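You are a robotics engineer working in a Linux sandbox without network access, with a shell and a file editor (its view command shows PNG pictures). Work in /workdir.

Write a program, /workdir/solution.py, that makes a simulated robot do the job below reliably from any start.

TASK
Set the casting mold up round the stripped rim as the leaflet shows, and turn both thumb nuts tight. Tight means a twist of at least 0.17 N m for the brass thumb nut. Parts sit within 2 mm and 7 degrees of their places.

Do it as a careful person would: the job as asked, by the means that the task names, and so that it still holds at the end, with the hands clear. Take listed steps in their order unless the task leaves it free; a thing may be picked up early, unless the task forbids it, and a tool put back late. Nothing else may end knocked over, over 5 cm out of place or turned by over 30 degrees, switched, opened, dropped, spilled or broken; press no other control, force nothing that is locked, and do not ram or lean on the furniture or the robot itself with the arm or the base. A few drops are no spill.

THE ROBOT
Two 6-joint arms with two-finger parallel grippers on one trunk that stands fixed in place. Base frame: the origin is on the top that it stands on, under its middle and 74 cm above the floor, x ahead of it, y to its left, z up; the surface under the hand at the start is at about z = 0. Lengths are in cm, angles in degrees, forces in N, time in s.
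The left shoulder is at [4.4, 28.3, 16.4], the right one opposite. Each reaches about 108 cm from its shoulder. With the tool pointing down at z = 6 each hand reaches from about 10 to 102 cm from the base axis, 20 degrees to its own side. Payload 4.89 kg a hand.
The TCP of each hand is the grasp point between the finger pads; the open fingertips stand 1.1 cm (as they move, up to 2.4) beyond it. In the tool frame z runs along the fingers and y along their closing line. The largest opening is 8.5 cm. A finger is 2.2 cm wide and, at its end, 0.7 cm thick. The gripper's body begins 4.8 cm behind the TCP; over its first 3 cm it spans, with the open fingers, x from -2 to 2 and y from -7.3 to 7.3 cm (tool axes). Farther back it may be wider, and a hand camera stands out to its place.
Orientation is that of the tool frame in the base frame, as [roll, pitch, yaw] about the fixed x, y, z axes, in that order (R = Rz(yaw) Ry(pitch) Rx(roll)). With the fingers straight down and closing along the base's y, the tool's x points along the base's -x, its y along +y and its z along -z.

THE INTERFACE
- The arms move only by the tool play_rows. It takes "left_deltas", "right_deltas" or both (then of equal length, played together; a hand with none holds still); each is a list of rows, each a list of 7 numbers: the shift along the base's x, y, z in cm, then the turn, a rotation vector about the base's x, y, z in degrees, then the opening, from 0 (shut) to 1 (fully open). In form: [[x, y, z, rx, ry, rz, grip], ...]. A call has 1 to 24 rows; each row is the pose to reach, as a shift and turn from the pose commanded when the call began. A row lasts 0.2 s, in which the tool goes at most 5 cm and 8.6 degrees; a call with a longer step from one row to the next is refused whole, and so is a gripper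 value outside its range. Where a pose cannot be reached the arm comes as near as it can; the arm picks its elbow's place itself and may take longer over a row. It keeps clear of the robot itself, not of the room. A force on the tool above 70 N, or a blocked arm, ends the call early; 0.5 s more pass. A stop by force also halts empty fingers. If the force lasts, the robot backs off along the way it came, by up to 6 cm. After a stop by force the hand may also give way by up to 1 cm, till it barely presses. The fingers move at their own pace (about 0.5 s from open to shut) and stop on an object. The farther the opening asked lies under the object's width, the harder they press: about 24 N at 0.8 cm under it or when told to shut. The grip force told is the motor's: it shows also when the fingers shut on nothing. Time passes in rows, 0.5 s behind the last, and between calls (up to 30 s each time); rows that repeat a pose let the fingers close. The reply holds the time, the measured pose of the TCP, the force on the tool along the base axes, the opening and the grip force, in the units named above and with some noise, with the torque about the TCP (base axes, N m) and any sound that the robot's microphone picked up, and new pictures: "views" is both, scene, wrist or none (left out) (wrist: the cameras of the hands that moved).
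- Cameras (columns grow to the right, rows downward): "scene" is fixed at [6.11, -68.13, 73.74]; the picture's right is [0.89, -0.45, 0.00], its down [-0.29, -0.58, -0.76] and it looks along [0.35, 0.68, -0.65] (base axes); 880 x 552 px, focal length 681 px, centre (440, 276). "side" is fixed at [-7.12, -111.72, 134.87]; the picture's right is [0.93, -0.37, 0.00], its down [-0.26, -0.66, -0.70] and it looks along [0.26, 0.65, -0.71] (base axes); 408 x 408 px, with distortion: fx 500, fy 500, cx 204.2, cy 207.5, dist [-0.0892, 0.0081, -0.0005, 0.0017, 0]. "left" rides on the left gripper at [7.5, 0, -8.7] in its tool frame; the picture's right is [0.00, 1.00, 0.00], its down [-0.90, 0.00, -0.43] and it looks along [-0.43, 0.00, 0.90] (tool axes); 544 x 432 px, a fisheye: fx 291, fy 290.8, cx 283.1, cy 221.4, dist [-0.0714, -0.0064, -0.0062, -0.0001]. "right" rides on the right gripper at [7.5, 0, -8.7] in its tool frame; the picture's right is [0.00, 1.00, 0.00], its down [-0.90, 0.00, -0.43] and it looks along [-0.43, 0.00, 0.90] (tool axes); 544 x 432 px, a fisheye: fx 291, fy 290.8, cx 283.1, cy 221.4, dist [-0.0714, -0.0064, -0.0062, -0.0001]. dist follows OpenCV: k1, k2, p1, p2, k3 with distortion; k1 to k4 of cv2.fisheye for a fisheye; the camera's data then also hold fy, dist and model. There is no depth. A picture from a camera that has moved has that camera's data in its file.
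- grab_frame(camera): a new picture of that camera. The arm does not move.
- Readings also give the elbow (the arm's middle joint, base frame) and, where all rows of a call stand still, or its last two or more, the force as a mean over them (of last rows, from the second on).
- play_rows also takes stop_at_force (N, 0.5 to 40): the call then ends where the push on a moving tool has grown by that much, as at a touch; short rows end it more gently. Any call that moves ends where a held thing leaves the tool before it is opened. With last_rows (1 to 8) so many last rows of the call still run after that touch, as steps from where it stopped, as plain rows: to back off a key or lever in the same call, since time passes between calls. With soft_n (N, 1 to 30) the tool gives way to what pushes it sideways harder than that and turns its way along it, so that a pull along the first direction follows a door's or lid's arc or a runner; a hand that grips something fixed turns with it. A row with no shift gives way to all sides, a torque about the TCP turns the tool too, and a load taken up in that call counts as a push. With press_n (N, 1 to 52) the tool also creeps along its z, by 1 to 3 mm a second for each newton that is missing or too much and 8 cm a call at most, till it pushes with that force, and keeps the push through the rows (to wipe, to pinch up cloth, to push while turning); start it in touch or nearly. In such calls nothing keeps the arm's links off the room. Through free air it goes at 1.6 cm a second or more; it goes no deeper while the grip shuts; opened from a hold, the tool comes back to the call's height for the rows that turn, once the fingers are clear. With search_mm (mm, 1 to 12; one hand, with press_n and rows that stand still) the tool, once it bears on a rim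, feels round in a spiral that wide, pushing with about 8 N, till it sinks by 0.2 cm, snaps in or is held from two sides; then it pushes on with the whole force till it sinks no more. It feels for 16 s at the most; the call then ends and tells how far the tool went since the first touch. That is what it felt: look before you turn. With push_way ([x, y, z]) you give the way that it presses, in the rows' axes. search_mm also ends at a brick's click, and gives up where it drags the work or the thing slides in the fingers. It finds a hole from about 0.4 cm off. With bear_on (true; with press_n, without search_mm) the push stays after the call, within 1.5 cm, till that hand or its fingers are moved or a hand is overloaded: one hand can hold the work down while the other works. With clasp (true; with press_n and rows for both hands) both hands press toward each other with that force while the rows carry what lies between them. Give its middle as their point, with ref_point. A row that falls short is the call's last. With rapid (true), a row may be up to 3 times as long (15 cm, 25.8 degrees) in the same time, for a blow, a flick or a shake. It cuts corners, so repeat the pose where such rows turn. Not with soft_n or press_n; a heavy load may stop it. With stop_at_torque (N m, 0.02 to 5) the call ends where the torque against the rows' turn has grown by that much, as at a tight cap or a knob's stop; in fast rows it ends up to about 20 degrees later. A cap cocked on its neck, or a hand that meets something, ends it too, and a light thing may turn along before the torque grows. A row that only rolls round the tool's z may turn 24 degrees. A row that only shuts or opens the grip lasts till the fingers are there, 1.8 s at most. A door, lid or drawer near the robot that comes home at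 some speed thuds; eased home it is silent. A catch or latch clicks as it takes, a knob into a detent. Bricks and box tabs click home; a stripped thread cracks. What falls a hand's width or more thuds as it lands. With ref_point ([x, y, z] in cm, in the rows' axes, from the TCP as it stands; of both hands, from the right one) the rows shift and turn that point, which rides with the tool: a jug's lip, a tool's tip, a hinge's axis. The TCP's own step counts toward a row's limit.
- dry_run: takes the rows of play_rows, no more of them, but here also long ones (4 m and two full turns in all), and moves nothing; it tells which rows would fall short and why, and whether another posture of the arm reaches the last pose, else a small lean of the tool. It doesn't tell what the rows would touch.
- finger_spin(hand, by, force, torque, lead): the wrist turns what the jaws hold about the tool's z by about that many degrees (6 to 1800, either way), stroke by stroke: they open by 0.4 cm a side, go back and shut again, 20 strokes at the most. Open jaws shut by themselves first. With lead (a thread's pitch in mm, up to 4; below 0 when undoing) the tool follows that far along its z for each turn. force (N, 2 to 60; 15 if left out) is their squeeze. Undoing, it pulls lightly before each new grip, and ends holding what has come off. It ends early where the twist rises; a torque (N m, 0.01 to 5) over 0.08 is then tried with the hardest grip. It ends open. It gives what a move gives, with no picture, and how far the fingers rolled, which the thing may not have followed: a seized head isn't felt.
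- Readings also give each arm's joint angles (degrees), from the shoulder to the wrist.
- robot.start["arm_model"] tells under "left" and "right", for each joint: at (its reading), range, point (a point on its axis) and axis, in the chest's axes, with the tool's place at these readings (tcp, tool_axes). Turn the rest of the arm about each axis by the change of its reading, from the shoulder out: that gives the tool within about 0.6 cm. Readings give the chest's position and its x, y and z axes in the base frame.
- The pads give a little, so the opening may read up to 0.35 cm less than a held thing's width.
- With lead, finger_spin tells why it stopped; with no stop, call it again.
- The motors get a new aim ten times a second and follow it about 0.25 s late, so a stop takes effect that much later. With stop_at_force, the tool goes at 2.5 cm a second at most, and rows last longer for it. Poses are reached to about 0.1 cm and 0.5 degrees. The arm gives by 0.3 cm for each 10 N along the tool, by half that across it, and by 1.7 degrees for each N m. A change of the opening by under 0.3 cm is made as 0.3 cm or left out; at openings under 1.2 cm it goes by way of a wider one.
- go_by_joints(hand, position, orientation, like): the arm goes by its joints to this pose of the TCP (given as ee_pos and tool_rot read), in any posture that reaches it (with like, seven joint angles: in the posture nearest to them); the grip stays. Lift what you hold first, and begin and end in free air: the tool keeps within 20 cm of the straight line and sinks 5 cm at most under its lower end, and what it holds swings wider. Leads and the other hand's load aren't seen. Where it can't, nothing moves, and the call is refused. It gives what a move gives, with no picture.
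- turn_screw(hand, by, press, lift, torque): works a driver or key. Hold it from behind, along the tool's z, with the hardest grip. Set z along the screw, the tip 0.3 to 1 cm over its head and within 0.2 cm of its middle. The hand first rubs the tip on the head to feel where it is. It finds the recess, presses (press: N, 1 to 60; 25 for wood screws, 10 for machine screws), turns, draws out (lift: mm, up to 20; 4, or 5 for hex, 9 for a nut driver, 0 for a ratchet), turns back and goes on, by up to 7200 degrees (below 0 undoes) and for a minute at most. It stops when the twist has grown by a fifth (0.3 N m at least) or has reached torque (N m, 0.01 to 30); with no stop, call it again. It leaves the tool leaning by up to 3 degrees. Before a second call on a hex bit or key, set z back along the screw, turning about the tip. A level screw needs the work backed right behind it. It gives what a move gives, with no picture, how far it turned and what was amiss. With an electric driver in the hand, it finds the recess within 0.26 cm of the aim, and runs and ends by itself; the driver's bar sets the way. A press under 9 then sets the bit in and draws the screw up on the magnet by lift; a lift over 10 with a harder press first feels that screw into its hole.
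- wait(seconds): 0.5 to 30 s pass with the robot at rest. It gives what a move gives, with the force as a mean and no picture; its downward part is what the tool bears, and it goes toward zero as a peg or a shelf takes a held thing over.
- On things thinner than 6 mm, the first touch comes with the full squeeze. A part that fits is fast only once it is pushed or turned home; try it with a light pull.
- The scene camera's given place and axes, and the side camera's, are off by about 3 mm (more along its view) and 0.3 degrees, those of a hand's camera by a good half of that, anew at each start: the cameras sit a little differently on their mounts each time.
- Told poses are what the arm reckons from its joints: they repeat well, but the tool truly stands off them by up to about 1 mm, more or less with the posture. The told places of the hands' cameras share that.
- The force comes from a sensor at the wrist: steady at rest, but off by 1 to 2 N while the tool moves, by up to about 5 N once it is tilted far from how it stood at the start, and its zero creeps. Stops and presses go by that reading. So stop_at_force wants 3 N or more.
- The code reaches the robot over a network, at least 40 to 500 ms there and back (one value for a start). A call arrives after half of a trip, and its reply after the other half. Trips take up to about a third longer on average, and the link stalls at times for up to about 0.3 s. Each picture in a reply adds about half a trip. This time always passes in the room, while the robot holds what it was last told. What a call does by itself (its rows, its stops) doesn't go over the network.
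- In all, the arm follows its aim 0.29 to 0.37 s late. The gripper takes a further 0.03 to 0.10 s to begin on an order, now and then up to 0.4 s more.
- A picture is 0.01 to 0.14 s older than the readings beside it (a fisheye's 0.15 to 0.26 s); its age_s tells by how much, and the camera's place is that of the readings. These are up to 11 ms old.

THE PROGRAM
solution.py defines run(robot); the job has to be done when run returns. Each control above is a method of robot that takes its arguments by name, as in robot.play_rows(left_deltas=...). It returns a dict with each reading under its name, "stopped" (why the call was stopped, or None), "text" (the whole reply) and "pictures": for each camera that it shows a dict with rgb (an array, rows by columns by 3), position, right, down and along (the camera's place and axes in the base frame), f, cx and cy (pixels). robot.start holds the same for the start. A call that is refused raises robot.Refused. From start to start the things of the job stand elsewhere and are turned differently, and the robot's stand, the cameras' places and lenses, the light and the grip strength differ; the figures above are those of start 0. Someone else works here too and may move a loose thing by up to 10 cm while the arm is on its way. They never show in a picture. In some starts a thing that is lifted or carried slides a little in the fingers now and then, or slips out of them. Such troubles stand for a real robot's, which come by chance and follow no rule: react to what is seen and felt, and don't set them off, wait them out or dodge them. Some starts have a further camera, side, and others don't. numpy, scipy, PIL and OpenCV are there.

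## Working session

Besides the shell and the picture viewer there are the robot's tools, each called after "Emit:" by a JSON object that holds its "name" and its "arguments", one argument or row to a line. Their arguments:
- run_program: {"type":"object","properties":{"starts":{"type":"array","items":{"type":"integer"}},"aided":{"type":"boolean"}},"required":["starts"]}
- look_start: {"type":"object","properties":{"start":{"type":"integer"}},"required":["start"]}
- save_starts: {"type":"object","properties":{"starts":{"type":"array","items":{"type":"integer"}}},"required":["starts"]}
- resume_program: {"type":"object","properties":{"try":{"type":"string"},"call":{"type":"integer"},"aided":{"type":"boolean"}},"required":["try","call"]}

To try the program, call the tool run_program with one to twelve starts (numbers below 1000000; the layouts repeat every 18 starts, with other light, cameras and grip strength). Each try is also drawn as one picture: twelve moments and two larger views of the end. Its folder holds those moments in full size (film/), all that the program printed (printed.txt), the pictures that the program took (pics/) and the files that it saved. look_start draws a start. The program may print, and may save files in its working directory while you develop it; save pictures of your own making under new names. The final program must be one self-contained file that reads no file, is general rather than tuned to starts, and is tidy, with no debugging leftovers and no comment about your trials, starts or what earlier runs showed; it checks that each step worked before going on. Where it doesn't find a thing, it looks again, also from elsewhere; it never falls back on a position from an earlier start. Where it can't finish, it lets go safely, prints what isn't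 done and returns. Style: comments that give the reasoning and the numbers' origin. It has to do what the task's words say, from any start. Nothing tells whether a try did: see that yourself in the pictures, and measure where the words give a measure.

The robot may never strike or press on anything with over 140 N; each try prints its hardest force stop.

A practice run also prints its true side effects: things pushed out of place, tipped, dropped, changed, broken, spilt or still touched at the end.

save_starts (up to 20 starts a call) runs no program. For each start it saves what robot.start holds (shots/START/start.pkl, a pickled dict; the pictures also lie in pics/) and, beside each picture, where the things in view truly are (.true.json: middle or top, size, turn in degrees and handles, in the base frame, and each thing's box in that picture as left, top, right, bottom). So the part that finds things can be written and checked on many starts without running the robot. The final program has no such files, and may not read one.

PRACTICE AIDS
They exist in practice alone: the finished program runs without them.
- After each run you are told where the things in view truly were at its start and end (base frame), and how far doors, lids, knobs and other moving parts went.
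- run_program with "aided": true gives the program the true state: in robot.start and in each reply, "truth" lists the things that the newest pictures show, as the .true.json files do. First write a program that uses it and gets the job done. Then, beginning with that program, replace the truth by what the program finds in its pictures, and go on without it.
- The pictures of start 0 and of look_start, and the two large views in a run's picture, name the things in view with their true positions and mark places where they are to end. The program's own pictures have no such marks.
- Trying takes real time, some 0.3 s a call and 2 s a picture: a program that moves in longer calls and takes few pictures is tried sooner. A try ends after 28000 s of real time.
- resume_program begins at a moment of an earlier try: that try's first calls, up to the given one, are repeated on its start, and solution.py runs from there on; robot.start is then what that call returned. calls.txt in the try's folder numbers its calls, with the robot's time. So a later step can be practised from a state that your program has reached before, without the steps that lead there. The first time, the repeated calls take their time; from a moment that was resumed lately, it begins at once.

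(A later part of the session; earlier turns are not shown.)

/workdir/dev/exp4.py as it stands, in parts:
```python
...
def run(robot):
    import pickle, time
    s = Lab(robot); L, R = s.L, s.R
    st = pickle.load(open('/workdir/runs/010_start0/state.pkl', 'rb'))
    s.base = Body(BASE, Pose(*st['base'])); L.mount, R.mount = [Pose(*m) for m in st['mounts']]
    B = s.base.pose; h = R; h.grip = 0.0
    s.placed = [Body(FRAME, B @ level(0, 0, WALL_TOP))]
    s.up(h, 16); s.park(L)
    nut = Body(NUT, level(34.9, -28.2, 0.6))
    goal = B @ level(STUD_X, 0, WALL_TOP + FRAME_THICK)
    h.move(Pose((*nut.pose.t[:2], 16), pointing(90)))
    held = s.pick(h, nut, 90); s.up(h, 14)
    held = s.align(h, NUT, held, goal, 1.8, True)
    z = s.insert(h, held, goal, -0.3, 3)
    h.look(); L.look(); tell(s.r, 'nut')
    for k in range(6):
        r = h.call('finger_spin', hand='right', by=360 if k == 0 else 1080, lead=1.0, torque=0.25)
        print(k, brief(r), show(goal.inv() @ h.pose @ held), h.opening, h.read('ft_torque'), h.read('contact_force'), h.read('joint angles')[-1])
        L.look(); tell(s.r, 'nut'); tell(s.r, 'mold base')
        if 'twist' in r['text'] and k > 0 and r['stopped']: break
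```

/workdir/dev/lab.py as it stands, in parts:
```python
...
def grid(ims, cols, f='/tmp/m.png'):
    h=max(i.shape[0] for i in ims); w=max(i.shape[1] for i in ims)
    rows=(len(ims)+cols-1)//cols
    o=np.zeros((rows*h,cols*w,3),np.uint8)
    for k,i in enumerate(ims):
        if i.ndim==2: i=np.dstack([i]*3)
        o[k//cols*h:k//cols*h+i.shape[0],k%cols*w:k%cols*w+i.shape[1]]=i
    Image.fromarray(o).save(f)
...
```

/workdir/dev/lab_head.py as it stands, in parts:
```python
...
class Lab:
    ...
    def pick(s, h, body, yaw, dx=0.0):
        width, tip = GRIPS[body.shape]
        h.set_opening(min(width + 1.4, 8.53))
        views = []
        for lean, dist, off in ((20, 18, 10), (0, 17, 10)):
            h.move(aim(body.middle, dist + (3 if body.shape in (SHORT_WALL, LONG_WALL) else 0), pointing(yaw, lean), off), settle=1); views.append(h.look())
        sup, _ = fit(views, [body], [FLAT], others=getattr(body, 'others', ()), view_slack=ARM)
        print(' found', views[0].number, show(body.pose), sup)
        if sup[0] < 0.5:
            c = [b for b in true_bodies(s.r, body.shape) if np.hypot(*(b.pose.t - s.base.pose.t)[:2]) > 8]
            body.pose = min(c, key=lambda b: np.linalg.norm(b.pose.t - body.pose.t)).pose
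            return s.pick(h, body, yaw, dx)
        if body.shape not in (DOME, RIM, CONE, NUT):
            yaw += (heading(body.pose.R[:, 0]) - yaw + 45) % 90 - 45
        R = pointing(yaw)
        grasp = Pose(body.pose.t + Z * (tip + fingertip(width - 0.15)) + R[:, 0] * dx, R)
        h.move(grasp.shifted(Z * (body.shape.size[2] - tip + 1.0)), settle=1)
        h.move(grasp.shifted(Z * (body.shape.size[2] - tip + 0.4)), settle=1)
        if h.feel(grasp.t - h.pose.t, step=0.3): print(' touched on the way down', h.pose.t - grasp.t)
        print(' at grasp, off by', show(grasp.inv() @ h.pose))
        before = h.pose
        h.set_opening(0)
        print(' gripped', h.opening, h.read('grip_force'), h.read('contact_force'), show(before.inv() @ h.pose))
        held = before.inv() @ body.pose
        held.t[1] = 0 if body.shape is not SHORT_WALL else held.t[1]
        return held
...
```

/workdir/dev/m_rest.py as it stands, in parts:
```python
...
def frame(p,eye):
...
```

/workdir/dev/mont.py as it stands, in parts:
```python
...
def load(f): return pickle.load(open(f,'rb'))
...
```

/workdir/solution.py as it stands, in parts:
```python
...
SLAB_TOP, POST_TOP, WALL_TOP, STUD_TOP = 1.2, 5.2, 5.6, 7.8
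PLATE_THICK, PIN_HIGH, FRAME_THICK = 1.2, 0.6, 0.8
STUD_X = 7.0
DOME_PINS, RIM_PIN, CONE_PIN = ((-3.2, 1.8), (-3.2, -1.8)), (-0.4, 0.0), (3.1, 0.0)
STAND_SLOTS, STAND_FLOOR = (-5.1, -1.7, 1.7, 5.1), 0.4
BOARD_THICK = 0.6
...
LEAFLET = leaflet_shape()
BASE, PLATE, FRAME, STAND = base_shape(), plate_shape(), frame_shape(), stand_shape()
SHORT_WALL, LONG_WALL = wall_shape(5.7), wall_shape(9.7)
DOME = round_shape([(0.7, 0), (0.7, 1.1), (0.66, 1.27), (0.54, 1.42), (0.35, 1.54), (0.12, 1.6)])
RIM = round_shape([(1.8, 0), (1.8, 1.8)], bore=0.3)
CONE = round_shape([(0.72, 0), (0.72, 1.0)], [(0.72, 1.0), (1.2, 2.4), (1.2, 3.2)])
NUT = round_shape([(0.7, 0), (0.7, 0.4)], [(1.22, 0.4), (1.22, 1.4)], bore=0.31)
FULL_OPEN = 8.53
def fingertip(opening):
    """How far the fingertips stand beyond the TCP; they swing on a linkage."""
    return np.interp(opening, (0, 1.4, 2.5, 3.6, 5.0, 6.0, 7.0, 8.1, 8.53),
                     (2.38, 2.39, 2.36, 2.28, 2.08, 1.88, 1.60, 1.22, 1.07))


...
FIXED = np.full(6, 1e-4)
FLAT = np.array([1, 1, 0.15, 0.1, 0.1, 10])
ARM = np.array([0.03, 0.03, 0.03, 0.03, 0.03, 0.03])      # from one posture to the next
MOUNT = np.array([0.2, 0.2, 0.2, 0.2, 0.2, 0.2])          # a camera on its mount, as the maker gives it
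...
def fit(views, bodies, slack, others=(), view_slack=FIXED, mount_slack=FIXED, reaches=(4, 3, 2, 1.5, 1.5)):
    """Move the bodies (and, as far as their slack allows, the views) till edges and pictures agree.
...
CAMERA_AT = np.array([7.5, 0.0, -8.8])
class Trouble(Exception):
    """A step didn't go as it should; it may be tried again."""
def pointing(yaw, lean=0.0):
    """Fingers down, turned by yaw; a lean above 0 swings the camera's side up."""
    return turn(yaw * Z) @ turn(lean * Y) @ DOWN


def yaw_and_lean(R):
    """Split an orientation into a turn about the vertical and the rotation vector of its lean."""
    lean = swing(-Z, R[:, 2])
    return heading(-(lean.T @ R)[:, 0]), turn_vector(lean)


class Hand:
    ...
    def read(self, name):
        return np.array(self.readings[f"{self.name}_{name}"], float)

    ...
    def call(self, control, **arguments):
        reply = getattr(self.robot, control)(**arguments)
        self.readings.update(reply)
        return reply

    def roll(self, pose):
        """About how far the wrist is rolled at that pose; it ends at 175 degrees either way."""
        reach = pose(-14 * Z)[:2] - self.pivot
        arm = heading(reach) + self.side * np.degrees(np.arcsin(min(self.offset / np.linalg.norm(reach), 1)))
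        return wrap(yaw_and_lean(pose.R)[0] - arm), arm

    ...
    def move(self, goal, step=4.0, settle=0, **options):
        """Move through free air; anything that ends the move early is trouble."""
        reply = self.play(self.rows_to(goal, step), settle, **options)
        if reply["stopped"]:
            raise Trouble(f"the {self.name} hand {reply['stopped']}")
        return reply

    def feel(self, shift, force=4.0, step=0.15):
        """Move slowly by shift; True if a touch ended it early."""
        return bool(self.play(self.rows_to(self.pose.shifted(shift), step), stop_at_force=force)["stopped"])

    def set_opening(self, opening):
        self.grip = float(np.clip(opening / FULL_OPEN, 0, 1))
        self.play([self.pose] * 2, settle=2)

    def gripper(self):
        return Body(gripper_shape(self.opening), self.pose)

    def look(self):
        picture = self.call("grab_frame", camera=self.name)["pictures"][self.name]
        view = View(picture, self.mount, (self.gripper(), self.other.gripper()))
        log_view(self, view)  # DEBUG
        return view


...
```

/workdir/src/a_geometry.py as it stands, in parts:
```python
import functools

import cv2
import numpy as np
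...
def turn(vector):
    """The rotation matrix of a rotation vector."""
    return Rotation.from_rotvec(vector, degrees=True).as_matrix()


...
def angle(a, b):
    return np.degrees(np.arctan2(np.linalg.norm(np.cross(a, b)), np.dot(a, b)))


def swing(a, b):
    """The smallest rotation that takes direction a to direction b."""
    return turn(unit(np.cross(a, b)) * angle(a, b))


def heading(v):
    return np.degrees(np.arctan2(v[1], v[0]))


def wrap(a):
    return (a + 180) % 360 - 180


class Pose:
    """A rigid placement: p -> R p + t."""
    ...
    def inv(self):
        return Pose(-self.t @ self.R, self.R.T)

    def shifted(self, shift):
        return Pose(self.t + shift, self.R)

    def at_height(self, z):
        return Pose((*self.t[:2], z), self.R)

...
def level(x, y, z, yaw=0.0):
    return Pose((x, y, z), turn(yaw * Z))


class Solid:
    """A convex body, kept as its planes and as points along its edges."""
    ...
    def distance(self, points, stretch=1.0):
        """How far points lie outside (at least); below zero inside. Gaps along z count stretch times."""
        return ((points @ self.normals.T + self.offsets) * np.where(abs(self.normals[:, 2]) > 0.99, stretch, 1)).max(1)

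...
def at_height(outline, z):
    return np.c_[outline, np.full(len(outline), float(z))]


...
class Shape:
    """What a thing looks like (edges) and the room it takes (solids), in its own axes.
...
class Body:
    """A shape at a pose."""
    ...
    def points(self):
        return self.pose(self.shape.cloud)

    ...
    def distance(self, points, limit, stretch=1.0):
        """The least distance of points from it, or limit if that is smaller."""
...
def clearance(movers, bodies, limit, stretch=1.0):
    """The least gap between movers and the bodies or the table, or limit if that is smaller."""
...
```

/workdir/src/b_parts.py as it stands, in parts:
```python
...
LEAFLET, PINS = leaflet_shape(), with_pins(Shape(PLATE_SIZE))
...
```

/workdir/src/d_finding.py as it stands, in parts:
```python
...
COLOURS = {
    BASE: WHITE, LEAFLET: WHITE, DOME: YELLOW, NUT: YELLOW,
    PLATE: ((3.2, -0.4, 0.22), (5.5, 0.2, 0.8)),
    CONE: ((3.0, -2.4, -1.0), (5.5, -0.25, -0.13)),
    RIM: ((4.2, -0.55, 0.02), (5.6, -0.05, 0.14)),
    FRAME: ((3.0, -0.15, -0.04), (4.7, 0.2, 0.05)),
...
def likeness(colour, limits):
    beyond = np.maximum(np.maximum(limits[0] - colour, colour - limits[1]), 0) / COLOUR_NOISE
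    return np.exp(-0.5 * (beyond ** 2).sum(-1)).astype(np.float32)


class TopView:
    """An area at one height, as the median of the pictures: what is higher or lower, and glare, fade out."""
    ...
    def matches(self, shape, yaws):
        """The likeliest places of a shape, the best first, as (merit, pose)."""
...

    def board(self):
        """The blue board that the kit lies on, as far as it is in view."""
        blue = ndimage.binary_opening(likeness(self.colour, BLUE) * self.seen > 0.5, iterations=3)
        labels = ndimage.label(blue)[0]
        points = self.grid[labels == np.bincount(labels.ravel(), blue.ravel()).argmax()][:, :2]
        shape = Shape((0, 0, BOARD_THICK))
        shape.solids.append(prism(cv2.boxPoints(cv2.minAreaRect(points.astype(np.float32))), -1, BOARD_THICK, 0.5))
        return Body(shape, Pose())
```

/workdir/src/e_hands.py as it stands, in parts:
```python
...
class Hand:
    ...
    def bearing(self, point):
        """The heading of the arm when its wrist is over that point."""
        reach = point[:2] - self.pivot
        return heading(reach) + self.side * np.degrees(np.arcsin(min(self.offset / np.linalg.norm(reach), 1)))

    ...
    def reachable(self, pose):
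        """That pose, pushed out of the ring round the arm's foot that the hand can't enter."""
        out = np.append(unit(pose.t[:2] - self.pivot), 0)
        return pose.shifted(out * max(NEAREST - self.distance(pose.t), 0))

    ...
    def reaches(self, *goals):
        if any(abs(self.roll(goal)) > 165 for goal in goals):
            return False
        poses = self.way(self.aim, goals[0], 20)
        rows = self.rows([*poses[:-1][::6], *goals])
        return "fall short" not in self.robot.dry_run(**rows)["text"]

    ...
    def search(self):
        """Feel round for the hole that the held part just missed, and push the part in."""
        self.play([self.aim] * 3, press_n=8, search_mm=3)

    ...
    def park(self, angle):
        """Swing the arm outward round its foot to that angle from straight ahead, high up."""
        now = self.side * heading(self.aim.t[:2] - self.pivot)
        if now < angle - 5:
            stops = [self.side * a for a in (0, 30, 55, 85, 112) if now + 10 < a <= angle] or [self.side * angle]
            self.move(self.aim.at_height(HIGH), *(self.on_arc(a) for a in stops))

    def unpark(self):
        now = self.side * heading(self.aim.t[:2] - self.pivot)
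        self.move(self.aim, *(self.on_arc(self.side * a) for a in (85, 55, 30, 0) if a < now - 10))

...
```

```bash
cd /workdir; cat > src/f_bench.py <<'E'
# ---------------------------------------------------------------------------
# What is known of the table, and how it is learned from pictures
# ---------------------------------------------------------------------------

class Kind(typing.NamedTuple):
    name: str
    width: float        # between the pads
    tip: float          # the fingertips' height over the part's underside
    yaws: tuple         # how the hand may be turned against the part
    entry: float        # how high over its seat the part meets posts, pin or stud
    rest: float = 0.0   # how high over its seat it is let go


ANY = tuple(range(0, 360, 15))
KINDS = {
    PLATE: Kind("plate", 5.9, 0.25, (0, 180), POST_TOP - SLAB_TOP),
    # Across its whole width, so that a touch on the studs doesn't tip it.
    FRAME: Kind("frame", 8.2, 0.15, (0, 180), STUD_TOP - WALL_TOP),
    CONE: Kind("cone", 2.4, 1.6, ANY, PIN_HIGH),
    RIM: Kind("rim", 3.5, 0.4, ANY, PIN_HIGH),
    # A nut's collar slips over the stud, and its thread begins 0.6 above the frame.
    NUT: Kind("nut", 2.4, 0.4, ANY, STUD_TOP - WALL_TOP - FRAME_THICK, rest=0.6),
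    DOME: Kind("dome", 1.4, 0.3, ANY, PIN_HIGH),
    # No finger fits between a short wall and the cone or stud, so it is held by its ends.
    # The fingers then meet the posts, and it slides the last 0.7 down its slots by itself.
    SHORT_WALL: Kind("short wall", 5.7, 3.3, (90, 270), POST_TOP - SLAB_TOP, rest=0.7),
    LONG_WALL: Kind("long wall", 0.5, 3.15, (0, 180), POST_TOP - SLAB_TOP),
}
ROUND, WALLS = (CONE, RIM, NUT, DOME), (SHORT_WALL, LONG_WALL)
LYING = {DOME: 90, CONE: 80}        # the tilt of a part that has fallen over

# The leaflet's order, with each part's seat in the base's axes.
PLATE_TOP = SLAB_TOP + PLATE_THICK
STEPS = [(PLATE, level(0, 0, SLAB_TOP)),
         *((DOME, level(*pin, PLATE_TOP)) for pin in DOME_PINS),
         (RIM, level(*RIM_PIN, PLATE_TOP)),
         (CONE, level(*CONE_PIN, PLATE_TOP)),
         *((SHORT_WALL, level(x, 0, SLAB_TOP, 90)) for x in (-5.3, 5.3)),
         *((LONG_WALL, level(0, y, SLAB_TOP)) for y in (3.3, -3.3)),
         (FRAME, level(0, 0, WALL_TOP)),
         *((NUT, level(x, 0, WALL_TOP + FRAME_THICK)) for x in (-STUD_X, STUD_X))]

TABLE = 7, 57, -48, 44      # the part of the table that is searched: x from, to, y from, to
COARSE = 6, 4, 3, 2, 1.5, 1.5   # the reaches (px) of a fit that may begin 0.4 cm off
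FOUND = 0.55                # a thing in its true place has a support of 0.7 to 0.95, a wrong place under 0.45


def levelled(pose):
    return Pose(pose.t, turn(heading(pose.R[:, 0]) * Z))


def resting(shape, R, xy, floor):
    """The pose of a part turned by R, with its middle over xy and its lowest point on the floor."""
    return Pose((*(xy[:2] - (R @ shape.middle)[:2]), floor - (shape.cloud @ R[2]).min()), R)


def lying(shape, yaw):
    return turn(yaw * Z) @ turn(LYING[shape] * Y)


def apart(a, b):
    return np.linalg.norm(a[:2] - b[:2])


class Bench:
    def __init__(self):
        self.board = self.leaflet = self.base = self.stand = None
        self.loose = []         # parts that wait for their turn
        self.placed = []        # (shape, pose in the base's axes)
        self.ruled_out = []     # (shape, point) where a close look showed no such part

    def built(self):
        return [Body(shape, self.base.pose @ pose) for shape, pose in self.placed]

    def things(self, but=None):
        things = [self.board, self.leaflet, self.base, self.stand, *self.loose, *self.built()]
        return [thing for thing in things if thing and thing is not but]

    def floor(self, xy, but=None):
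        """The height of what a part at xy would rest on."""
        tops = [0.0]
        for thing in self.things(but):
            for solid in thing.shape.solids if thing.shape not in (LEAFLET, *WALLS) else ():
                at = thing.pose.inv()(np.append(xy[:2], thing.pose(solid.middle)[2]))
                if solid.radius > 4 and solid.distance(at[None])[0] < 0:
                    tops.append(thing.pose(solid.points)[:, 2].max())
        return max(tops)

    def seat(self, shape, pose):
        """A seat's place on the table. The pins go with the plate, which has a little play in the base."""
        if shape in (DOME, RIM, CONE):
            pose = self.placed[0][1] @ pose.shifted(-SLAB_TOP * Z)
        return self.base.pose @ pose

    def find_fixtures(self, views):
        low = TopView(views, TABLE, BOARD_THICK, 0.2)
        self.board = low.board()
        # It stands behind the work and faces the robot.
        leaflets = low.matches(LEAFLET, np.arange(-30, 31, 2))
        self.leaflet = Body(LEAFLET, leaflets[0][1]) if leaflets else None
        top = TopView(views, TABLE, BOARD_THICK + SLAB_TOP, 0.2)
        self.base = self.best_fit(views, BASE, top, self.built() if self.base else ())
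        if not self.base:
            raise Trouble("the mold's base is not in sight")
        # The base is alike at both ends; the leaflet shows the cone's end to the right.
        if self.base.pose.R[1, 0] > 0:
            self.base.pose = self.base.pose @ level(0, 0, 0, 180)
        self.stand = self.best_fit(views, STAND, top, ())

    def best_fit(self, views, shape, top, others):
        for _, pose in top.matches(shape, np.arange(0, 180, 4))[:3]:
            body = Body(shape, pose.at_height(BOARD_THICK))
            if fit(views, [body], [FLAT], others, 2 * ARM)[0][0] > FOUND:
                return body

    def find_parts(self, views):
        """Find, to about 0.4 cm, all parts that are still to be placed. Bigger ones go first,
        as a nut also looks like a dome."""
        top = {height: TopView(views, TABLE, height, 0.2) for height in (1.7, 3.0)}
        self.loose = [part for part in self.loose if part.shape in WALLS]
        for shape in (PLATE, FRAME, *ROUND):
            self.loose += [Body(shape, pose.at_height(self.floor(pose.t)))
                           for pose in self.unclaimed(top[3.0 if shape is CONE else 1.7], shape)[:self.missing(shape)]]
        self.loose = [part for part in self.loose if part.shape not in WALLS]
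        for y in STAND_SLOTS if self.stand else ():
            walls = [Body(shape, self.stand.pose @ level(0, y, STAND_FLOOR)) for shape in WALLS]
            slack = np.array([0.3, 0.2, 0.1, 0.1, 0.1, 1])
            support, wall = max(((fit(views, [wall], [slack], [self.stand], reaches=(2, 1.5))[0][0], wall)
                                 for wall in walls), key=lambda pair: pair[0])
            log("slot", y, KINDS[wall.shape].name, round(support, 2))  # DEBUG
            if support > FOUND and self.missing(wall.shape):
                self.loose.append(wall)

    def missing(self, shape):
        return sum(s is shape for s, _ in STEPS[len(self.placed):])

    def unclaimed(self, top, shape, but=None):
        """Likely places of a part, the best first, without those known to be something else."""
        found = []
        for merit, pose in top.matches(shape, [0] if shape in ROUND else np.arange(0, 180, 4)):
            taken = [(thing.middle, thing.shape.size[0] / 2 + 0.4) for thing in self.things(but)
                     if thing.shape is shape or COLOURS.get(thing.shape) is COLOURS[shape]]
            taken += [(point, 1.5) for ruled_out, point in self.ruled_out if ruled_out is shape]
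            printed = self.leaflet and self.leaflet.distance(pose.t[None] + Z, 1) < 0
            if not printed and all(apart(point, pose.t) > radius for point, radius in taken):
                # The base and the stand have edges and colours of their own.
                found.append((merit * (0.6 if self.floor(pose.t, but) > 1 else 1), pose))
        return [pose for _, pose in sorted(found, key=lambda pair: -pair[0])]

    def guesses(self, part, views):
        """Poses from which to fit a part, by pictures of the place where it was or of a hand's width round it."""
        shape = part.shape
        if shape in WALLS:
            yield [part.pose]
            return
        reach = 11 + shape.size[0] / 2
        x, y, _ = part.middle
        top = TopView(views, (x - reach, x + reach, y - reach, y + reach), part.points()[:, 2].max() - 0.4,
                      0.12 if shape in ROUND else 0.2)
        for pose in self.unclaimed(top, shape, part)[:3]:
            at = top.centre_of(shape, pose.t) if shape in LYING else pose.t
            floor = self.floor(at, part)
            yield [resting(shape, R, at, floor)
                   for R in (pose.R, *(lying(shape, yaw) for yaw in range(0, 360, 30) if shape in LYING))]

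    def locate(self, part, views):
        """Measure a loose part's pose in close pictures; False if it isn't in them."""
        others = [thing for thing in self.things(part) if thing.shape is not LEAFLET and thing is not self.board]
        slack = np.array([0.6, 0.6, 0.4, 6, 6, 8])
        for poses in self.guesses(part, views):
            bodies = [Body(part.shape, pose) for pose in poses]
            supports = [fit(views, [body], [slack], others, ARM, reaches=COARSE)[0][0] for body in bodies]
            best = bodies[np.argmax(supports)]
            log("  locate", views[0].number, KINDS[part.shape].name, show(best.pose), np.round(supports, 2).tolist())  # DEBUG
            if max(supports) < FOUND:
                continue
            # A tilt that lifts one end by under 0.25 is noise.
            if best.pose.tilt < 45 and np.sin(np.radians(best.pose.tilt)) * part.shape.size[:2].min() < 0.25:
                best.pose = levelled(best.pose)
                floor = self.floor(best.middle, part)
                if part.shape not in WALLS and abs(best.pose.t[2] - floor) < 0.3:
                    best.pose = best.pose.at_height(floor)
                fit(views, [best], [np.array([0.3, 0.3, 0.03, 0.05, 0.05, 3])], others, ARM, reaches=(2, 1.5, 1.5))
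            if part.shape is PLATE:
                ends = [best.pose, best.pose @ level(0, 0, 0, 180)]
                pins = [fit(views, [Body(PINS, pose)], [FIXED], reaches=(1.5,))[0][0] for pose in ends]
                log("  pins", np.round(pins, 2))  # DEBUG
                best.pose = ends[np.argmax(pins)]
            part.pose = best.pose
            return True
        return False

    def measure(self, views, part=None, slack=None, view_slack=FIXED, reaches=(3, 2, 1.5, 1.5)):
        """Measure the base afresh, since it stands loose, and with it a part at the mold; returns the part's support."""
        built = self.built()
        base = Body(BASE, levelled(self.base.pose))
        bodies, slacks = [base], [np.array([0.2, 0.2, 0.05, 0.12, 0.12, 1.0])]
        if 0 < len(built) < 5:
            bodies.append(built.pop(0))
            slacks.append(np.array([0.1, 0.1, 0.05, 0.12, 0.12, 0.7]))
        support, _ = fit(views, bodies + [part] * bool(part), slacks + [slack] * bool(part), built, view_slack, reaches=reaches)
        log("  measure", views[0].number, show(base.pose), np.round(support, 2))  # DEBUG
        if support[0] < 0.45:
            raise Trouble("the base is not where it was")
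        self.base = base
        if len(bodies) > 1:
            self.placed[0] = PLATE, levelled(base.pose.inv() @ bodies[1].pose).at_height(SLAB_TOP)
        return support[-1]


E
python3 - <<'E'
s=open('/workdir/src/a_geometry.py').read()
s=s.replace("import functools\n","import functools\nimport typing\n")
open('/workdir/src/a_geometry.py','w').write(s)
s=open('/workdir/src/d_finding.py').read()
s=s.replace('''    def board(self):''','''    def centre_of(self, shape, near):
        """The middle of the patch of a small part's colour, whichever way the part lies."""
        weight = likeness(self.colour, COLOURS[shape]) * self.seen
        for _ in range(2):
            close = weight * (np.linalg.norm(self.grid[..., :2] - near[:2], axis=-1) < 0.8 * shape.size[2]) + 1e-9
            near = np.tensordot(close, self.grid, 2) / close.sum()
        return near

    def board(self):''')
open('/workdir/src/d_finding.py','w').write(s)
E
cat > src/g_job.py <<'E'
# ---------------------------------------------------------------------------
# The job. One hand works at a time; the other is swung out of its way.
# ---------------------------------------------------------------------------

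# From 29 cm up a camera covers about 30 by 60 cm, so these stops show each place three times or more.
SURVEY = (40, 22), (28, 12), (38, 2), (28, -10), (40, -16), (36, -32), (28, -24)
TWIST = 0.25        # N m; half as much again as the 0.17 that is asked
PITCH = 1.0         # mm, of the M6 studs
TRIES = 5           # for each step


class Job:
    def __init__(self, robot):
        readings = dict(robot.start)
        self.hand, self.idle = Hand(robot, "left", readings), Hand(robot, "right", readings)
        self.bench = Bench()
        self.load = None        # the held part, with its pose in the tool's axes

    # --- Moving ------------------------------------------------------------

    def room(self, pose, limit, opening=None, but=None, stretch=1.0, loaded=False):
        """The clearance of the hand at that pose."""
        movers = [gripper(pose, self.hand.width if opening is None else opening)]
        if loaded and self.load:
            movers.append(Body(self.load.shape, pose @ self.load.pose))
        return clearance(movers, self.bench.things(but), limit, stretch)

    def route(self, goal):
        """Up, across and down, no higher than it takes to pass 1 cm clear of everything."""
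        hand = self.hand
        opening = hand.width if self.load else max(hand.width, hand.opening)
        for height in (*np.arange(max(hand.aim.t[2], goal.t[2]), HIGH, 1.5), HIGH):
            corners = hand.aim.at_height(height), goal.at_height(height)
            if all(self.room(pose, 1.0, opening, loaded=True) >= 1.0 for pose in (corners[0], *hand.way(*corners, 2.0))):
                break
        return *corners, goal

    def look_from(self, pose):
        pose = self.hand.reachable(pose)
        while self.room(pose, 1.5, loaded=True) < 1.5 and pose.t[2] < HIGH:
            pose = pose.shifted(Z)
        return self.hand.look(*self.route(pose))

    def look_at(self, body, yaw):
        """Two pictures, from about 20 degrees to either side, with the body clear of the fingers."""
        above = Pose(body.middle, pointing(yaw)).at_height(max(body.points()[:, 2].max() + 7, 11))
        poses = [above @ Pose((-3, y, 0)) for y in (-6.5, 6.5)]
        return [self.look_from(pose) for pose in sorted(poses, key=lambda pose: apart(pose.t, self.hand.aim.t))]

    def take_hand(self, point):
        """Change hands if the point is too near this arm's foot."""
        if self.hand.distance(point) < NEAREST + 0.5:
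            self.change_hands()

    def change_hands(self):
        self.hand.park(112)
        self.hand, self.idle = self.idle, self.hand
        self.hand.unpark()
        if not self.hand.mount:
            self.calibrate()

    # --- Getting to know the table -------------------------------------------

    def survey(self):
        hand = self.hand
        hand.opening = FULL_OPEN if not self.load else hand.opening
        hand.move(hand.aim.at_height(HIGH if not self.bench.base else max(hand.aim.t[2], 29)))
        views = [hand.look(hand.reachable(Pose((x, y, 29), pointing(0)))) for x, y in SURVEY]
        self.bench.find_fixtures(views)
        if not hand.mount:
            self.calibrate()
            for view in views:
                view.pose = view.told @ hand.mount
            self.bench.find_fixtures(views)
        self.bench.find_parts(views)
        log_bench(self.bench)  # DEBUG

    def calibrate(self):
        """The camera may sit 0.2 cm off its told place. Seen with the hand turned five ways,
        the base must stay where it is, and that tells the error."""
        hand, base, views = self.hand, self.bench.base, []
        hand.opening = FULL_OPEN
        for yaw, lean in ((50, 0), (-10, 0), (-90, 25), (-90, 0), (-130, -15)):
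            R = pointing(hand.side * yaw, lean)
            sight = turn(-(CAMERA_TILT - 5) * Y) @ Z
            views.append(self.look_from(Pose(base.pose(3 * Z) - R @ (CAMERA_AT + 22 * sight), R)))
        (support,), mount = fit(views, [base], [FLAT], self.bench.built(), ARM, MOUNT, (7, 5, *COARSE[1:]))
        log("mount", hand.name, show(mount), show(base.pose), round(support, 2))  # DEBUG
        if support < FOUND:
            raise Trouble(f"the {hand.name} camera could not be checked on the base")
        hand.mount = mount

    def inspect(self, part):
        """Look at a loose part from close by, and follow it if it has been moved."""
        for _ in range(3):
            self.take_hand(part.middle)
            self.hand.opening = FULL_OPEN
            was = part.middle
            yaw = yaw_and_lean(next(iter(self.grasps(part)), self.hand.aim).R)[0]
            if not self.bench.locate(part, self.look_at(part, yaw)):
                self.bench.loose.remove(part)
                self.bench.ruled_out.append((part.shape, was))
                raise Trouble("it is not where it was seen")
            if apart(part.middle, was) < 2:
                return
        raise Trouble("it doesn't stay in one place")

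    # --- Picking up and putting down -------------------------------------------

    def opening_for(self, shape):
        # The fingers overshoot on their way to an opening under 1.2.
        return float(np.clip(KINDS[shape].width + 1.0, 1.3, FULL_OPEN))

    def best_first(self, options, shape, but=None):
        """Of (pose, drawback) pairs, the poses with room for the fingers, open and shut; the roomiest first.
        Under the fingertips a quarter of the gap will do."""
        rated = []
        for pose, drawback in options:
            if abs(self.hand.roll(pose)) < 160:
                gap = min(self.room(pose, 0.5, opening, but, 4.0)
                          for opening in (KINDS[shape].width, self.opening_for(shape)))
                turning = abs(self.hand.roll(pose) - self.hand.roll(self.hand.aim))
                rated += [(drawback + turning / 4000 - gap, pose)] * int(gap > 0.1)
        return [pose for _, pose in sorted(rated, key=lambda pair: pair[0])]

    def grasps(self, part):
        """Poses in which to take a part from above."""
        kind = KINDS[part.shape]
        reach = fingertip(kind.width - 0.15)
        if part.pose.tilt > 45:
            # Across its axis, at its thick end.
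            at = part.pose(Z * (0.6 if part.shape is DOME else 2.4))
            at[2] = part.points()[:, 2].min() + reach
            options = [(Pose(at + tip * Z, pointing(heading(part.pose.R[:, 2]) + yaw)), tip / 2)
                       for yaw in (0, 180) for tip in (0.2, 0.75)[:1 + (part.shape is CONE)]]
        else:
            # A part on the table beside the board is taken higher up, where the fingers clear the board.
            options = [(part.pose @ Pose(Z * (kind.tip + higher + reach), pointing(yaw)), higher / 2)
                       for yaw in kind.yaws for higher in (0, 0.45)[:1 + (part.shape in ROUND)]]
        return self.best_first(options, part.shape, part)

    def pick(self, part, grasps):
        """Take the part by the first of these grasps that is in reach."""
        hand, kind = self.hand, KINDS[part.shape]
        rise = part.points()[:, 2].max() + 0.6
        approach = lambda grasp: grasp.shifted(Z * (rise - gripper(grasp, kind.width).points()[:, 2].min()))
        grasp = next((grasp for grasp in grasps[:6] if hand.reaches(approach(grasp), grasp)), None)
        if not grasp:
            self.change_hands()
            raise Trouble("the hand can't get at it")
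        hand.opening = self.opening_for(part.shape)
        hand.move(*self.route(approach(grasp)), settle=1)
        if hand.feel((grasp, 0.3)) and hand.pose.t[2] > grasp.t[2] + (0.45 if part.shape in ROUND else 0.15):
            hand.move(approach(grasp))
            raise Trouble("a finger met something on the way down")
        # 0.8 under the width gives the full grip, and on nothing the fingers don't swing down into the table.
        hand.set_opening(max(kind.width - 0.9, 0))
        log("  grip", hand.name, show(hand.pose), hand.width, hand.read("contact_force"))  # DEBUG
        if abs(hand.width - kind.width) > 0.25:
            hand.set_opening(self.opening_for(part.shape))
            raise Trouble("the fingers didn't close on it")
        # The pads square the part up and centre it between them.
        held = hand.pose.inv() @ part.pose
        if part.shape in ROUND:
            held = held @ level(0, 0, 0, heading(held.R[1]) - 90)
        across = held.R[:, np.abs(held.R[1]).argmax()]
        held = held.turned(swing(across, Y * np.sign(across[1])), held(part.shape.middle))
        self.load = Body(part.shape, held.shifted(-Y * held(part.shape.middle)[1]))
        self.bench.loose.remove(part)

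    def holding(self):
        return self.load and abs(self.hand.width - KINDS[self.load.shape].width) < 0.3

    def let_go(self):
        part = Body(self.load.shape, self.hand.pose @ self.load.pose)
        self.hand.set_opening(min(self.opening_for(part.shape), max(KINDS[part.shape].width + 0.6, 1.3)))
        self.load = None
        return part

    def free_spots(self):
        """Places on the board, those in the open and near the hand first."""
        bench, hand = self.bench, self.hand
        inside = bench.board.shape.solids[0]
        spots = [np.array([x, y, BOARD_THICK]) for x in np.arange(*TABLE[:2], 2.0) for y in np.arange(*TABLE[2:], 2.0)]
        spots = [p for p in spots if inside.distance(p[None] - 0.5 * Z, 100)[0] < -3.5 and 32 < hand.distance(p) < 70]
        taken = np.vstack([thing.points()[:, :2] for thing in bench.things(bench.board)])
        gaps = [np.linalg.norm(taken - p[:2], axis=1).min() * (bench.floor(p) < 1) for p in spots]
        order = np.argsort([0.03 * apart(p, hand.aim.t) - min(gap, 7) for p, gap in zip(spots, gaps)])
        return [spots[i] for i in order]

    def put_down(self, turns, then=lambda part: ()):
        """Put the held part on a free spot of the board, turned in one of these ways.
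        Where it is to be taken again in a special pose, then(part) gives that pose."""
        hand, shape = self.hand, self.load.shape
        for spot in self.free_spots()[:60]:
            for R in turns:
                part = Body(shape, resting(shape, R, spot, BOARD_THICK))
                goal = part.pose @ self.load.pose.inv()
                poses = [goal, *then(part)]
                # Where the fingers reach lower than the part, they touch first and it drops that little.
                if (clearance([part], self.bench.things(self.bench.board), 2.0) >= 0.55
                        and all(self.room(pose.shifted(1.5 * Z), 1.0, self.opening_for(shape)) >= 1.0 for pose in poses)
                        and all(hand.reaches(pose.shifted(3 * Z), pose) for pose in poses)):
                    hand.move(*self.route(goal.shifted(1.5 * Z)))
                    hand.feel((goal.shifted(0.7 * Z), 0.25), (goal.shifted(-0.3 * Z), 0.08))
                    part = self.let_go()
                    part.pose = resting(shape, R, part.middle, BOARD_THICK)
                    self.bench.loose.insert(0, part)
                    hand.move(hand.aim.shifted(Z * (shape.size[2] + 2)))
                    return part
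        raise Trouble("there is no room to put it down")

    def leaning_grasp(self, part):
        """The pose in which to take a lying part so that it can be stood up: the hand comes from its top end,
        halfway between level and upright, and leans as far the other way when the part stands.
        The pad's tip is set so that one corner clears the board now and the other then."""
        lean, tip = {DOME: (40, (0.26, 0, 0.5)), CONE: (35, (0, 0, 1.9))}[part.shape]
        axes = Pose(part.pose.t, turn(heading(part.pose.R[:, 2]) * Z) @ turn(part.pose.tilt * Y) @ turn(180 * Z))
        tool = pointing(0, -lean)
        return axes @ Pose(tip - tool[:, 2] * fingertip(KINDS[part.shape].width), tool)

    def stand_up(self, part):
        """A leaning wrist stays high only if it leans across the arm, and over the board only
        if that is inward. A part that doesn't lie that way is first laid so."""
        hand = self.hand
        inward = lambda point: hand.bearing(point) - hand.side * 90
        grasp = self.leaning_grasp(part)
        if (abs(wrap(heading(part.pose.R[:, 2]) - inward(part.middle))) < 35
                and self.room(grasp, 0.3, self.opening_for(part.shape), part, 4.0) > 0.2 and hand.reaches(grasp)):
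            self.pick(part, [grasp])
            upright = swing(part.pose.R[:, 2], Z) @ (hand.pose @ self.load.pose).R
            self.put_down([turn(yaw * Z) @ upright for yaw in (0, 30, -30)])
        else:
            self.pick(part, self.grasps(part))
            R = (hand.pose @ self.load.pose).R
            yaw = inward(self.bench.base.middle - 12 * X) - heading(R[:, 2])
            self.put_down([turn(yaw * Z) @ R], lambda part: [self.leaning_grasp(part)])

    def fetch(self, shape):
        """Find a part of this shape and take it up, upright."""
        if not any(part.shape is shape for part in self.bench.loose):
            self.survey()
        for _ in range(6):
            part = next((part for part in self.bench.loose if part.shape is shape), None)
            if not part:
                self.bench.ruled_out = []
                raise Trouble("it is nowhere in sight")
            self.inspect(part)
            if part.pose.tilt < 45:
                return self.pick(part, self.grasps(part))
            self.stand_up(part)
        raise Trouble("it could not be stood up")

    # --- Building ----------------------------------------------------------------

    def tool_at(self, seat, yaw):
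        """The tool's pose with the held part in that seat, turned by yaw."""
        return self.bench.seat(self.load.shape, seat) @ level(0, 0, 0, yaw) @ self.load.pose.inv()

    def line_up(self, seat, yaw):
        """Hold the part 1 cm over where it would first touch. One picture then shows both the base and how the
        part sits in the fingers, in which it may have slid down. Returns the tool's pose at the seat."""
        hand, shape = self.hand, self.load.shape
        for _ in range(3):
            hover = self.tool_at(seat, yaw).shifted(Z * (KINDS[shape].entry + 1.0))
            view = hand.look(*(self.route(hover) if apart(hover.t, hand.aim.t) > 1 else [hover]))
            if not self.holding():
                raise Trouble("it slipped out of the fingers")
            slack = np.abs(self.load.pose.R.T) @ (0.05, 0.04, 0.2), np.abs(self.load.pose.R.T) @ (0.2, 1.2, 0.3)
            parts = [Body(shape, hand.pose @ self.load.pose.shifted(slid * Z)) for slid in (0, 0.3, 0.6)]
            supports = [fit([view], [part], [np.concatenate(slack)], reaches=(3, 2, 1.5))[0][0] for part in parts]
            part = parts[np.argmax(np.array(supports) + (0.04, 0, 0))]
            before = self.load.pose  # DEBUG
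            if max(supports) > 0.4:
                self.load.pose = hand.pose.inv() @ part.pose
            log("  in hand", view.number, show(self.load.pose @ before.inv()), (self.load.middle - before(shape.middle)).round(2), np.round(supports, 2))  # DEBUG
            self.bench.measure([view], others=[Body(shape, hand.pose @ self.load.pose)], reaches=COARSE)
            goal = self.tool_at(seat, yaw)
            if apart(goal.t, hover.t) < 0.3:
                return goal
        raise Trouble("it could not be lined up")

    def insert(self, seat):
        """Lower the held part into its seat. Its play is about 0.05 cm, no more than the arm's scatter,
        so where it catches on the way in, the hand feels round for the hole."""
        hand, shape = self.hand, self.load.shape
        kind = KINDS[shape]
        yaws = ANY if shape in ROUND else (0,) if shape is PLATE else (0, 180)
        poses = {self.tool_at(seat, yaw).shifted(Z * (kind.rest + 0.15)): yaw for yaw in yaws}
        # With the camera over the middle, the fingers hide least of the base.
        options = [(pose, 0.005 * apart(pose(CAMERA_AT), self.bench.base.middle)) for pose in poses]
        ranked = self.best_first(options, shape) or sorted(poses, key=lambda pose: abs(hand.roll(pose)))
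        yaw = poses[ranked[0]]
        for _ in range(3):
            goal = self.line_up(seat, yaw)
            at = lambda height: goal.shifted(height * Z)
            above = lambda: hand.pose.t[2] - goal.t[2] - kind.rest
            legs = [(at(kind.entry + 0.3), 0.2), (at(kind.entry - 0.35), 0.1), (at(kind.rest + 0.4), 0.3),
                    (at(kind.rest - 0.3), 0.1)]
            hand.feel(*(legs if kind.entry - kind.rest > 1 else legs[::3]))
            log("  down", (goal.R.T @ (hand.pose.t - goal.t)).round(2), "above %.2f" % above(), show(hand.pose))  # DEBUG
            if above() > 0.2 and self.holding():
                hand.search()
                log("  search", (goal.R.T @ (hand.pose.t - goal.t)).round(2), "above %.2f" % above(), hand.readings["stopped"])  # DEBUG
            if above() < 0.4 and self.holding():
                return
            hand.move(hand.aim.at_height(goal.t[2] + kind.entry + 1.0))
        raise Trouble("it doesn't go into its place")

    def seen_in_seat(self, shape, seat, height=0.0):
        """Look whether a part sits in its seat, or that high above it. Returns the part as seen, and the verdict."""
        hand = self.hand
        yaw = yaw_and_lean(hand.aim.R)[0]
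        for turned in (0, 70 if hand.roll(hand.aim) < 0 else -70):
            part = Body(shape, self.bench.seat(shape, seat).shifted(height * Z))
            views = self.look_at(part, yaw + turned)
            self.bench.measure(views, others=[part], view_slack=ARM, reaches=COARSE)
            wanted = self.bench.seat(shape, seat).shifted(height * Z)
            parts = [Body(shape, wanted.shifted(higher * Z)) for higher in (0, 0.6)]
            others = [self.bench.base, *self.bench.built()]
            supports = [fit(views, [part], [np.array([0.1, 0.1, 0.2, 2, 2, 1])], others)[0][0] for part in parts]
            part = parts[np.argmax(supports)]
            off = wanted.inv()(part.middle) - shape.middle
            log("  seated", views[0].number, show(wanted.inv() @ part.pose), off.round(2), np.round(supports, 2))  # DEBUG
            if max(supports) > 0.45 and np.hypot(*off[:2]) < 0.2 and abs(off[2]) < 0.25 and part.pose.tilt < 5:
                return part, True
        return part, False

    def place(self, shape, seat):
        self.fetch(shape)
        self.insert(seat)
        part = self.let_go()
        self.hand.move(self.hand.aim.at_height(part.points()[:, 2].max() + 4))
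        part, seated = self.seen_in_seat(shape, seat, KINDS[NUT].rest if shape is NUT else 0.0)
        if not seated:
            self.bench.loose.insert(0, part)
            raise Trouble("it doesn't sit in its place")
        self.bench.placed.append((shape, levelled(self.bench.base.pose.inv() @ part.pose).at_height(seat.t[2])
                                  if shape is PLATE else seat))

    def tighten(self, seat):
        """Run a nut down its stud, six turns, and on until the wrist feels the twist."""
        hand, kind = self.hand, KINDS[NUT]
        shape, _ = self.bench.placed.pop()
        try:
            nut = Body(NUT, self.bench.seat(NUT, seat).shifted(kind.rest * Z))
            grasp = Pose(nut.pose.t + Z * (kind.tip + fingertip(kind.width)), pointing(hand.bearing(nut.middle)))
            hand.opening = self.opening_for(NUT)
            hand.move(*self.route(grasp.shifted(1.8 * Z)), settle=1)
            if hand.feel((grasp, 0.3)):
                raise Trouble("a finger met something on the way down")
            rolled, tight = 0, False
            while rolled < 8 * 360 and not tight:
                reply = hand.call("finger_spin", hand=hand.name, by=1080, lead=PITCH, torque=TWIST)
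                hand.aim, hand.opening = hand.pose, hand.width
                rolled += max(abs(float(reply["fingers rolled"])), 200)
                tight = "torque asked for" in reply["text"]
                log("  spin", reply["fingers rolled"], reply["stopped"], show(hand.pose))  # DEBUG
            hand.move(hand.aim.shifted(3 * Z))
            if not (self.seen_in_seat(NUT, seat)[1] and tight):
                raise Trouble("the nut is not tight on the frame")
        finally:
            self.bench.placed.append((shape, seat))

    # --- The whole -----------------------------------------------------------------

    def recover(self):
        """After trouble: put down what is still held, and get the hand up and free."""
        hand = self.hand
        if self.holding():
            R = (hand.pose @ self.load.pose).R
            R = swing(R[:, 2], Z) @ R if angle(R[:, 2], Z) < 45 else R
            self.put_down([turn(yaw * Z) @ R for yaw in (0, 90)])
        self.load = None
        hand.move(hand.aim.at_height(max(hand.aim.t[2], 15)))

    def attempt(self, what, action, *arguments):
        for _ in range(TRIES):
            try:
                log_step(self, what)  # DEBUG
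                self.recover() if self.troubled else None
                self.troubled = False
                action(*arguments)
                return True
            except Trouble as trouble:
                print(f"{what}: {trouble}")
                self.troubled = True
        return False

    def run(self):
        self.troubled = False
        self.idle.park(112)
        tasks = [("looking over the table", self.survey)]
        for shape, seat in STEPS:
            tasks.append((f"placing the {KINDS[shape].name}", self.place, shape, seat))
            if shape is NUT:
                tasks.append(("tightening the nut", self.tighten, seat))
        tasks = log_tasks(self, tasks)  # DEBUG
        while tasks and self.attempt(*tasks[0]):
            tasks.pop(0)
        self.recover()
        print("Not done: " + ", ".join(task[0] for task in tasks) if tasks else "The mold is set up and both nuts are tight.")


def run(robot):
    Job(robot).run()
E
python3 - <<'E'
s=open('/workdir/src/f_bench.py').read()
i=s.index('    def measure(self, views, part=None')
s=s[:i]+'''    def measure(self, views, others, view_slack=FIXED, reaches=(3, 2, 1.5, 1.5)):
        """Measure the base afresh, since it stands loose, and the plate in it while its pins are needed."""
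        built = self.built()
        base = Body(BASE, levelled(self.base.pose))
        bodies, slacks = [base], [np.array([0.2, 0.2, 0.05, 0.12, 0.12, 1.0])]
        if 0 < len(built) < 5:
            bodies.append(built.pop(0))
            slacks.append(np.array([0.1, 0.1, 0.05, 0.12, 0.12, 0.7]))
        support, _ = fit(views, bodies, slacks, [*built, *others], view_slack, reaches=reaches)
        log("  measure", views[0].number, show(base.pose), np.round(support, 2))  # DEBUG
        if support[0] < 0.45:
            raise Trouble("the base is not where it was")
        self.base = base
        if len(bodies) > 1:
            self.placed[0] = PLATE, levelled(base.pose.inv() @ bodies[1].pose).at_height(SLAB_TOP)


'''
open('/workdir/src/f_bench.py','w').write(s)
E
cat > src/z_debug.py <<'E'


import os, pickle, time  # DEBUG
LOG = {"n": 0, "calls": 0, "t0": time.process_time()}  # DEBUG
CONFIG = {}  # DEBUG
def log(*a): print(*a, flush=True)  # DEBUG
def log_call(hand, control, arguments, reply):  # DEBUG
    LOG["calls"] += 1; LOG["clock"] = reply["clock"]  # DEBUG
    odd = [l for l in reply["text"].split("\n") if not l.startswith(("left_", "right_", "left j", "right j", "chest", "truth", "clock", "fingers rolled", "strokes", "picture", "view")) and "the push" not in l and "touch" not in l]  # DEBUG
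    with open("trace.txt", "a") as f: print(LOG["calls"], reply["clock"], hand.name, control, {k: (len(v) if "deltas" in k else v) for k, v in arguments.items()}, show(hand.pose), hand.width, hand.read("contact_force"), [l[:300] for l in reply["text"].split("\n") if not l.startswith(("left_", "right_", "left j", "right j", "chest", "truth", "clock"))], file=f)  # DEBUG
def log_view(hand, view):  # DEBUG
    LOG["n"] += 1; view.number = LOG["n"]; m = hand.mount or Pose()  # DEBUG
    pickle.dump(dict(rgb=view.image.astype(np.uint8), told=(view.told.t, view.told.R), mount=(m.t, m.R), hand=hand.name, grippers=[(hand.width, hand.pose.t, hand.pose.R)], truth=hand.readings.get("truth"), focal=view.focal, centre=view.centre, bend=view.bend, clock=LOG["clock"]), open("v%03d.pkl" % LOG["n"], "wb"))  # DEBUG
def show(p):  # DEBUG
    return "(%.2f %.2f %.2f | %.1f %.1f %.1f)" % (*p.t, *Rotation.from_matrix(p.R).as_euler("xyz", degrees=True))  # DEBUG
SHAPES = {k: v for k, v in dict(globals()).items() if isinstance(v, Shape)}  # DEBUG
def shape_name(s): return next((k for k, v in SHAPES.items() if v is s), None)  # DEBUG
def log_bench(b):  # DEBUG
    log("bench base", show(b.base.pose), "stand", b.stand and show(b.stand.pose), "leaflet", b.leaflet and show(b.leaflet.pose), "board x %.1f" % b.board.points()[:, 0].min())  # DEBUG
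    log("  ", "; ".join("%s %.1f %.1f" % (shape_name(p.shape), *p.pose.t[:2]) for p in b.loose))  # DEBUG
def dump_state(job):  # DEBUG
    b = job.bench; P = lambda p: p and (p.t, p.R); B = lambda x: x and (shape_name(x.shape), P(x.pose))  # DEBUG
    return dict(hand=job.hand.name, hands={h.name: (P(h.mount), P(h.aim), h.opening) for h in (job.hand, job.idle)}, board=b.board and b.board.shape.solids[0].points[:8], leaflet=B(b.leaflet), base=B(b.base), stand=B(b.stand), loose=[B(x) for x in b.loose], placed=[(shape_name(s), P(p)) for s, p in b.placed], load=B(job.load), view=LOG["n"], task=LOG.get("task", 0))  # DEBUG
def load_bench(b, d):  # DEBUG
    B = lambda x: x and Body(SHAPES[x[0]], Pose(*x[1]))  # DEBUG
    s = Shape((0, 0, BOARD_THICK)); s.solids.append(Solid(d["board"], 0.5)); b.board = Body(s, Pose())  # DEBUG
    b.leaflet, b.base, b.stand, b.loose = B(d["leaflet"]), B(d["base"]), B(d["stand"]), [B(x) for x in d["loose"]]  # DEBUG
    b.placed = [(SHAPES[s], Pose(*p)) for s, p in d["placed"]]  # DEBUG
def load_state(job, d):  # DEBUG
    if job.hand.name != d["hand"]: job.hand, job.idle = job.idle, job.hand  # DEBUG
    for h in (job.hand, job.idle):  # DEBUG
        m, a, h.opening = d["hands"][h.name]; h.mount, h.aim = m and Pose(*m), Pose(*a)  # DEBUG
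    load_bench(job.bench, d); job.load = d["load"] and Body(SHAPES[d["load"][0]], Pose(*d["load"][1]))  # DEBUG
def log_step(job, what):  # DEBUG
    LOG["task"] = LOG["all"] - len(LOG["tasks"]) - LOG["cut"]  # DEBUG
    log("==", what, "task", LOG["task"], "clock", LOG.get("clock"), "view", LOG["n"], "cpu %.0f" % (time.process_time() - LOG["t0"]))  # DEBUG
    pickle.dump(dump_state(job), open("state_%s.pkl" % LOG.get("clock"), "wb"))  # DEBUG
def log_tasks(job, tasks):  # DEBUG
    LOG["all"] = len(tasks); first = 0  # DEBUG
    if CONFIG.get("state"):  # DEBUG
        d = pickle.load(open(CONFIG["state"], "rb")); load_state(job, d); first = d["task"]  # DEBUG
    last = CONFIG.get("last", len(tasks)); LOG["cut"] = len(tasks) - last  # DEBUG
    LOG["tasks"] = tasks[first:last]  # DEBUG
    return LOG["tasks"]  # DEBUG
E
cat > build.sh <<'E'
#!/bin/bash
# usage: build.sh exp <file> | dev ['python lines'] | final
cd /workdir
case $1 in
 exp) cat src/[0a-y]_*.py src/z_debug.py $2 > solution.py;;
 dev) (cat src/[0a-y]_*.py src/z_debug.py; echo "$2") > solution.py;;
 final) cat src/[0a-y]_*.py | grep -v '# DEBUG$' > solution.py;;
esac
python3 -c "import ast;ast.parse(open('solution.py').read())" && wc -l solution.py
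E
./build.sh dev; python3 -m pyflakes solution.py 2>&1 | head
```

```text
1442 solution.py
python3.13: No module named pyflakes
```

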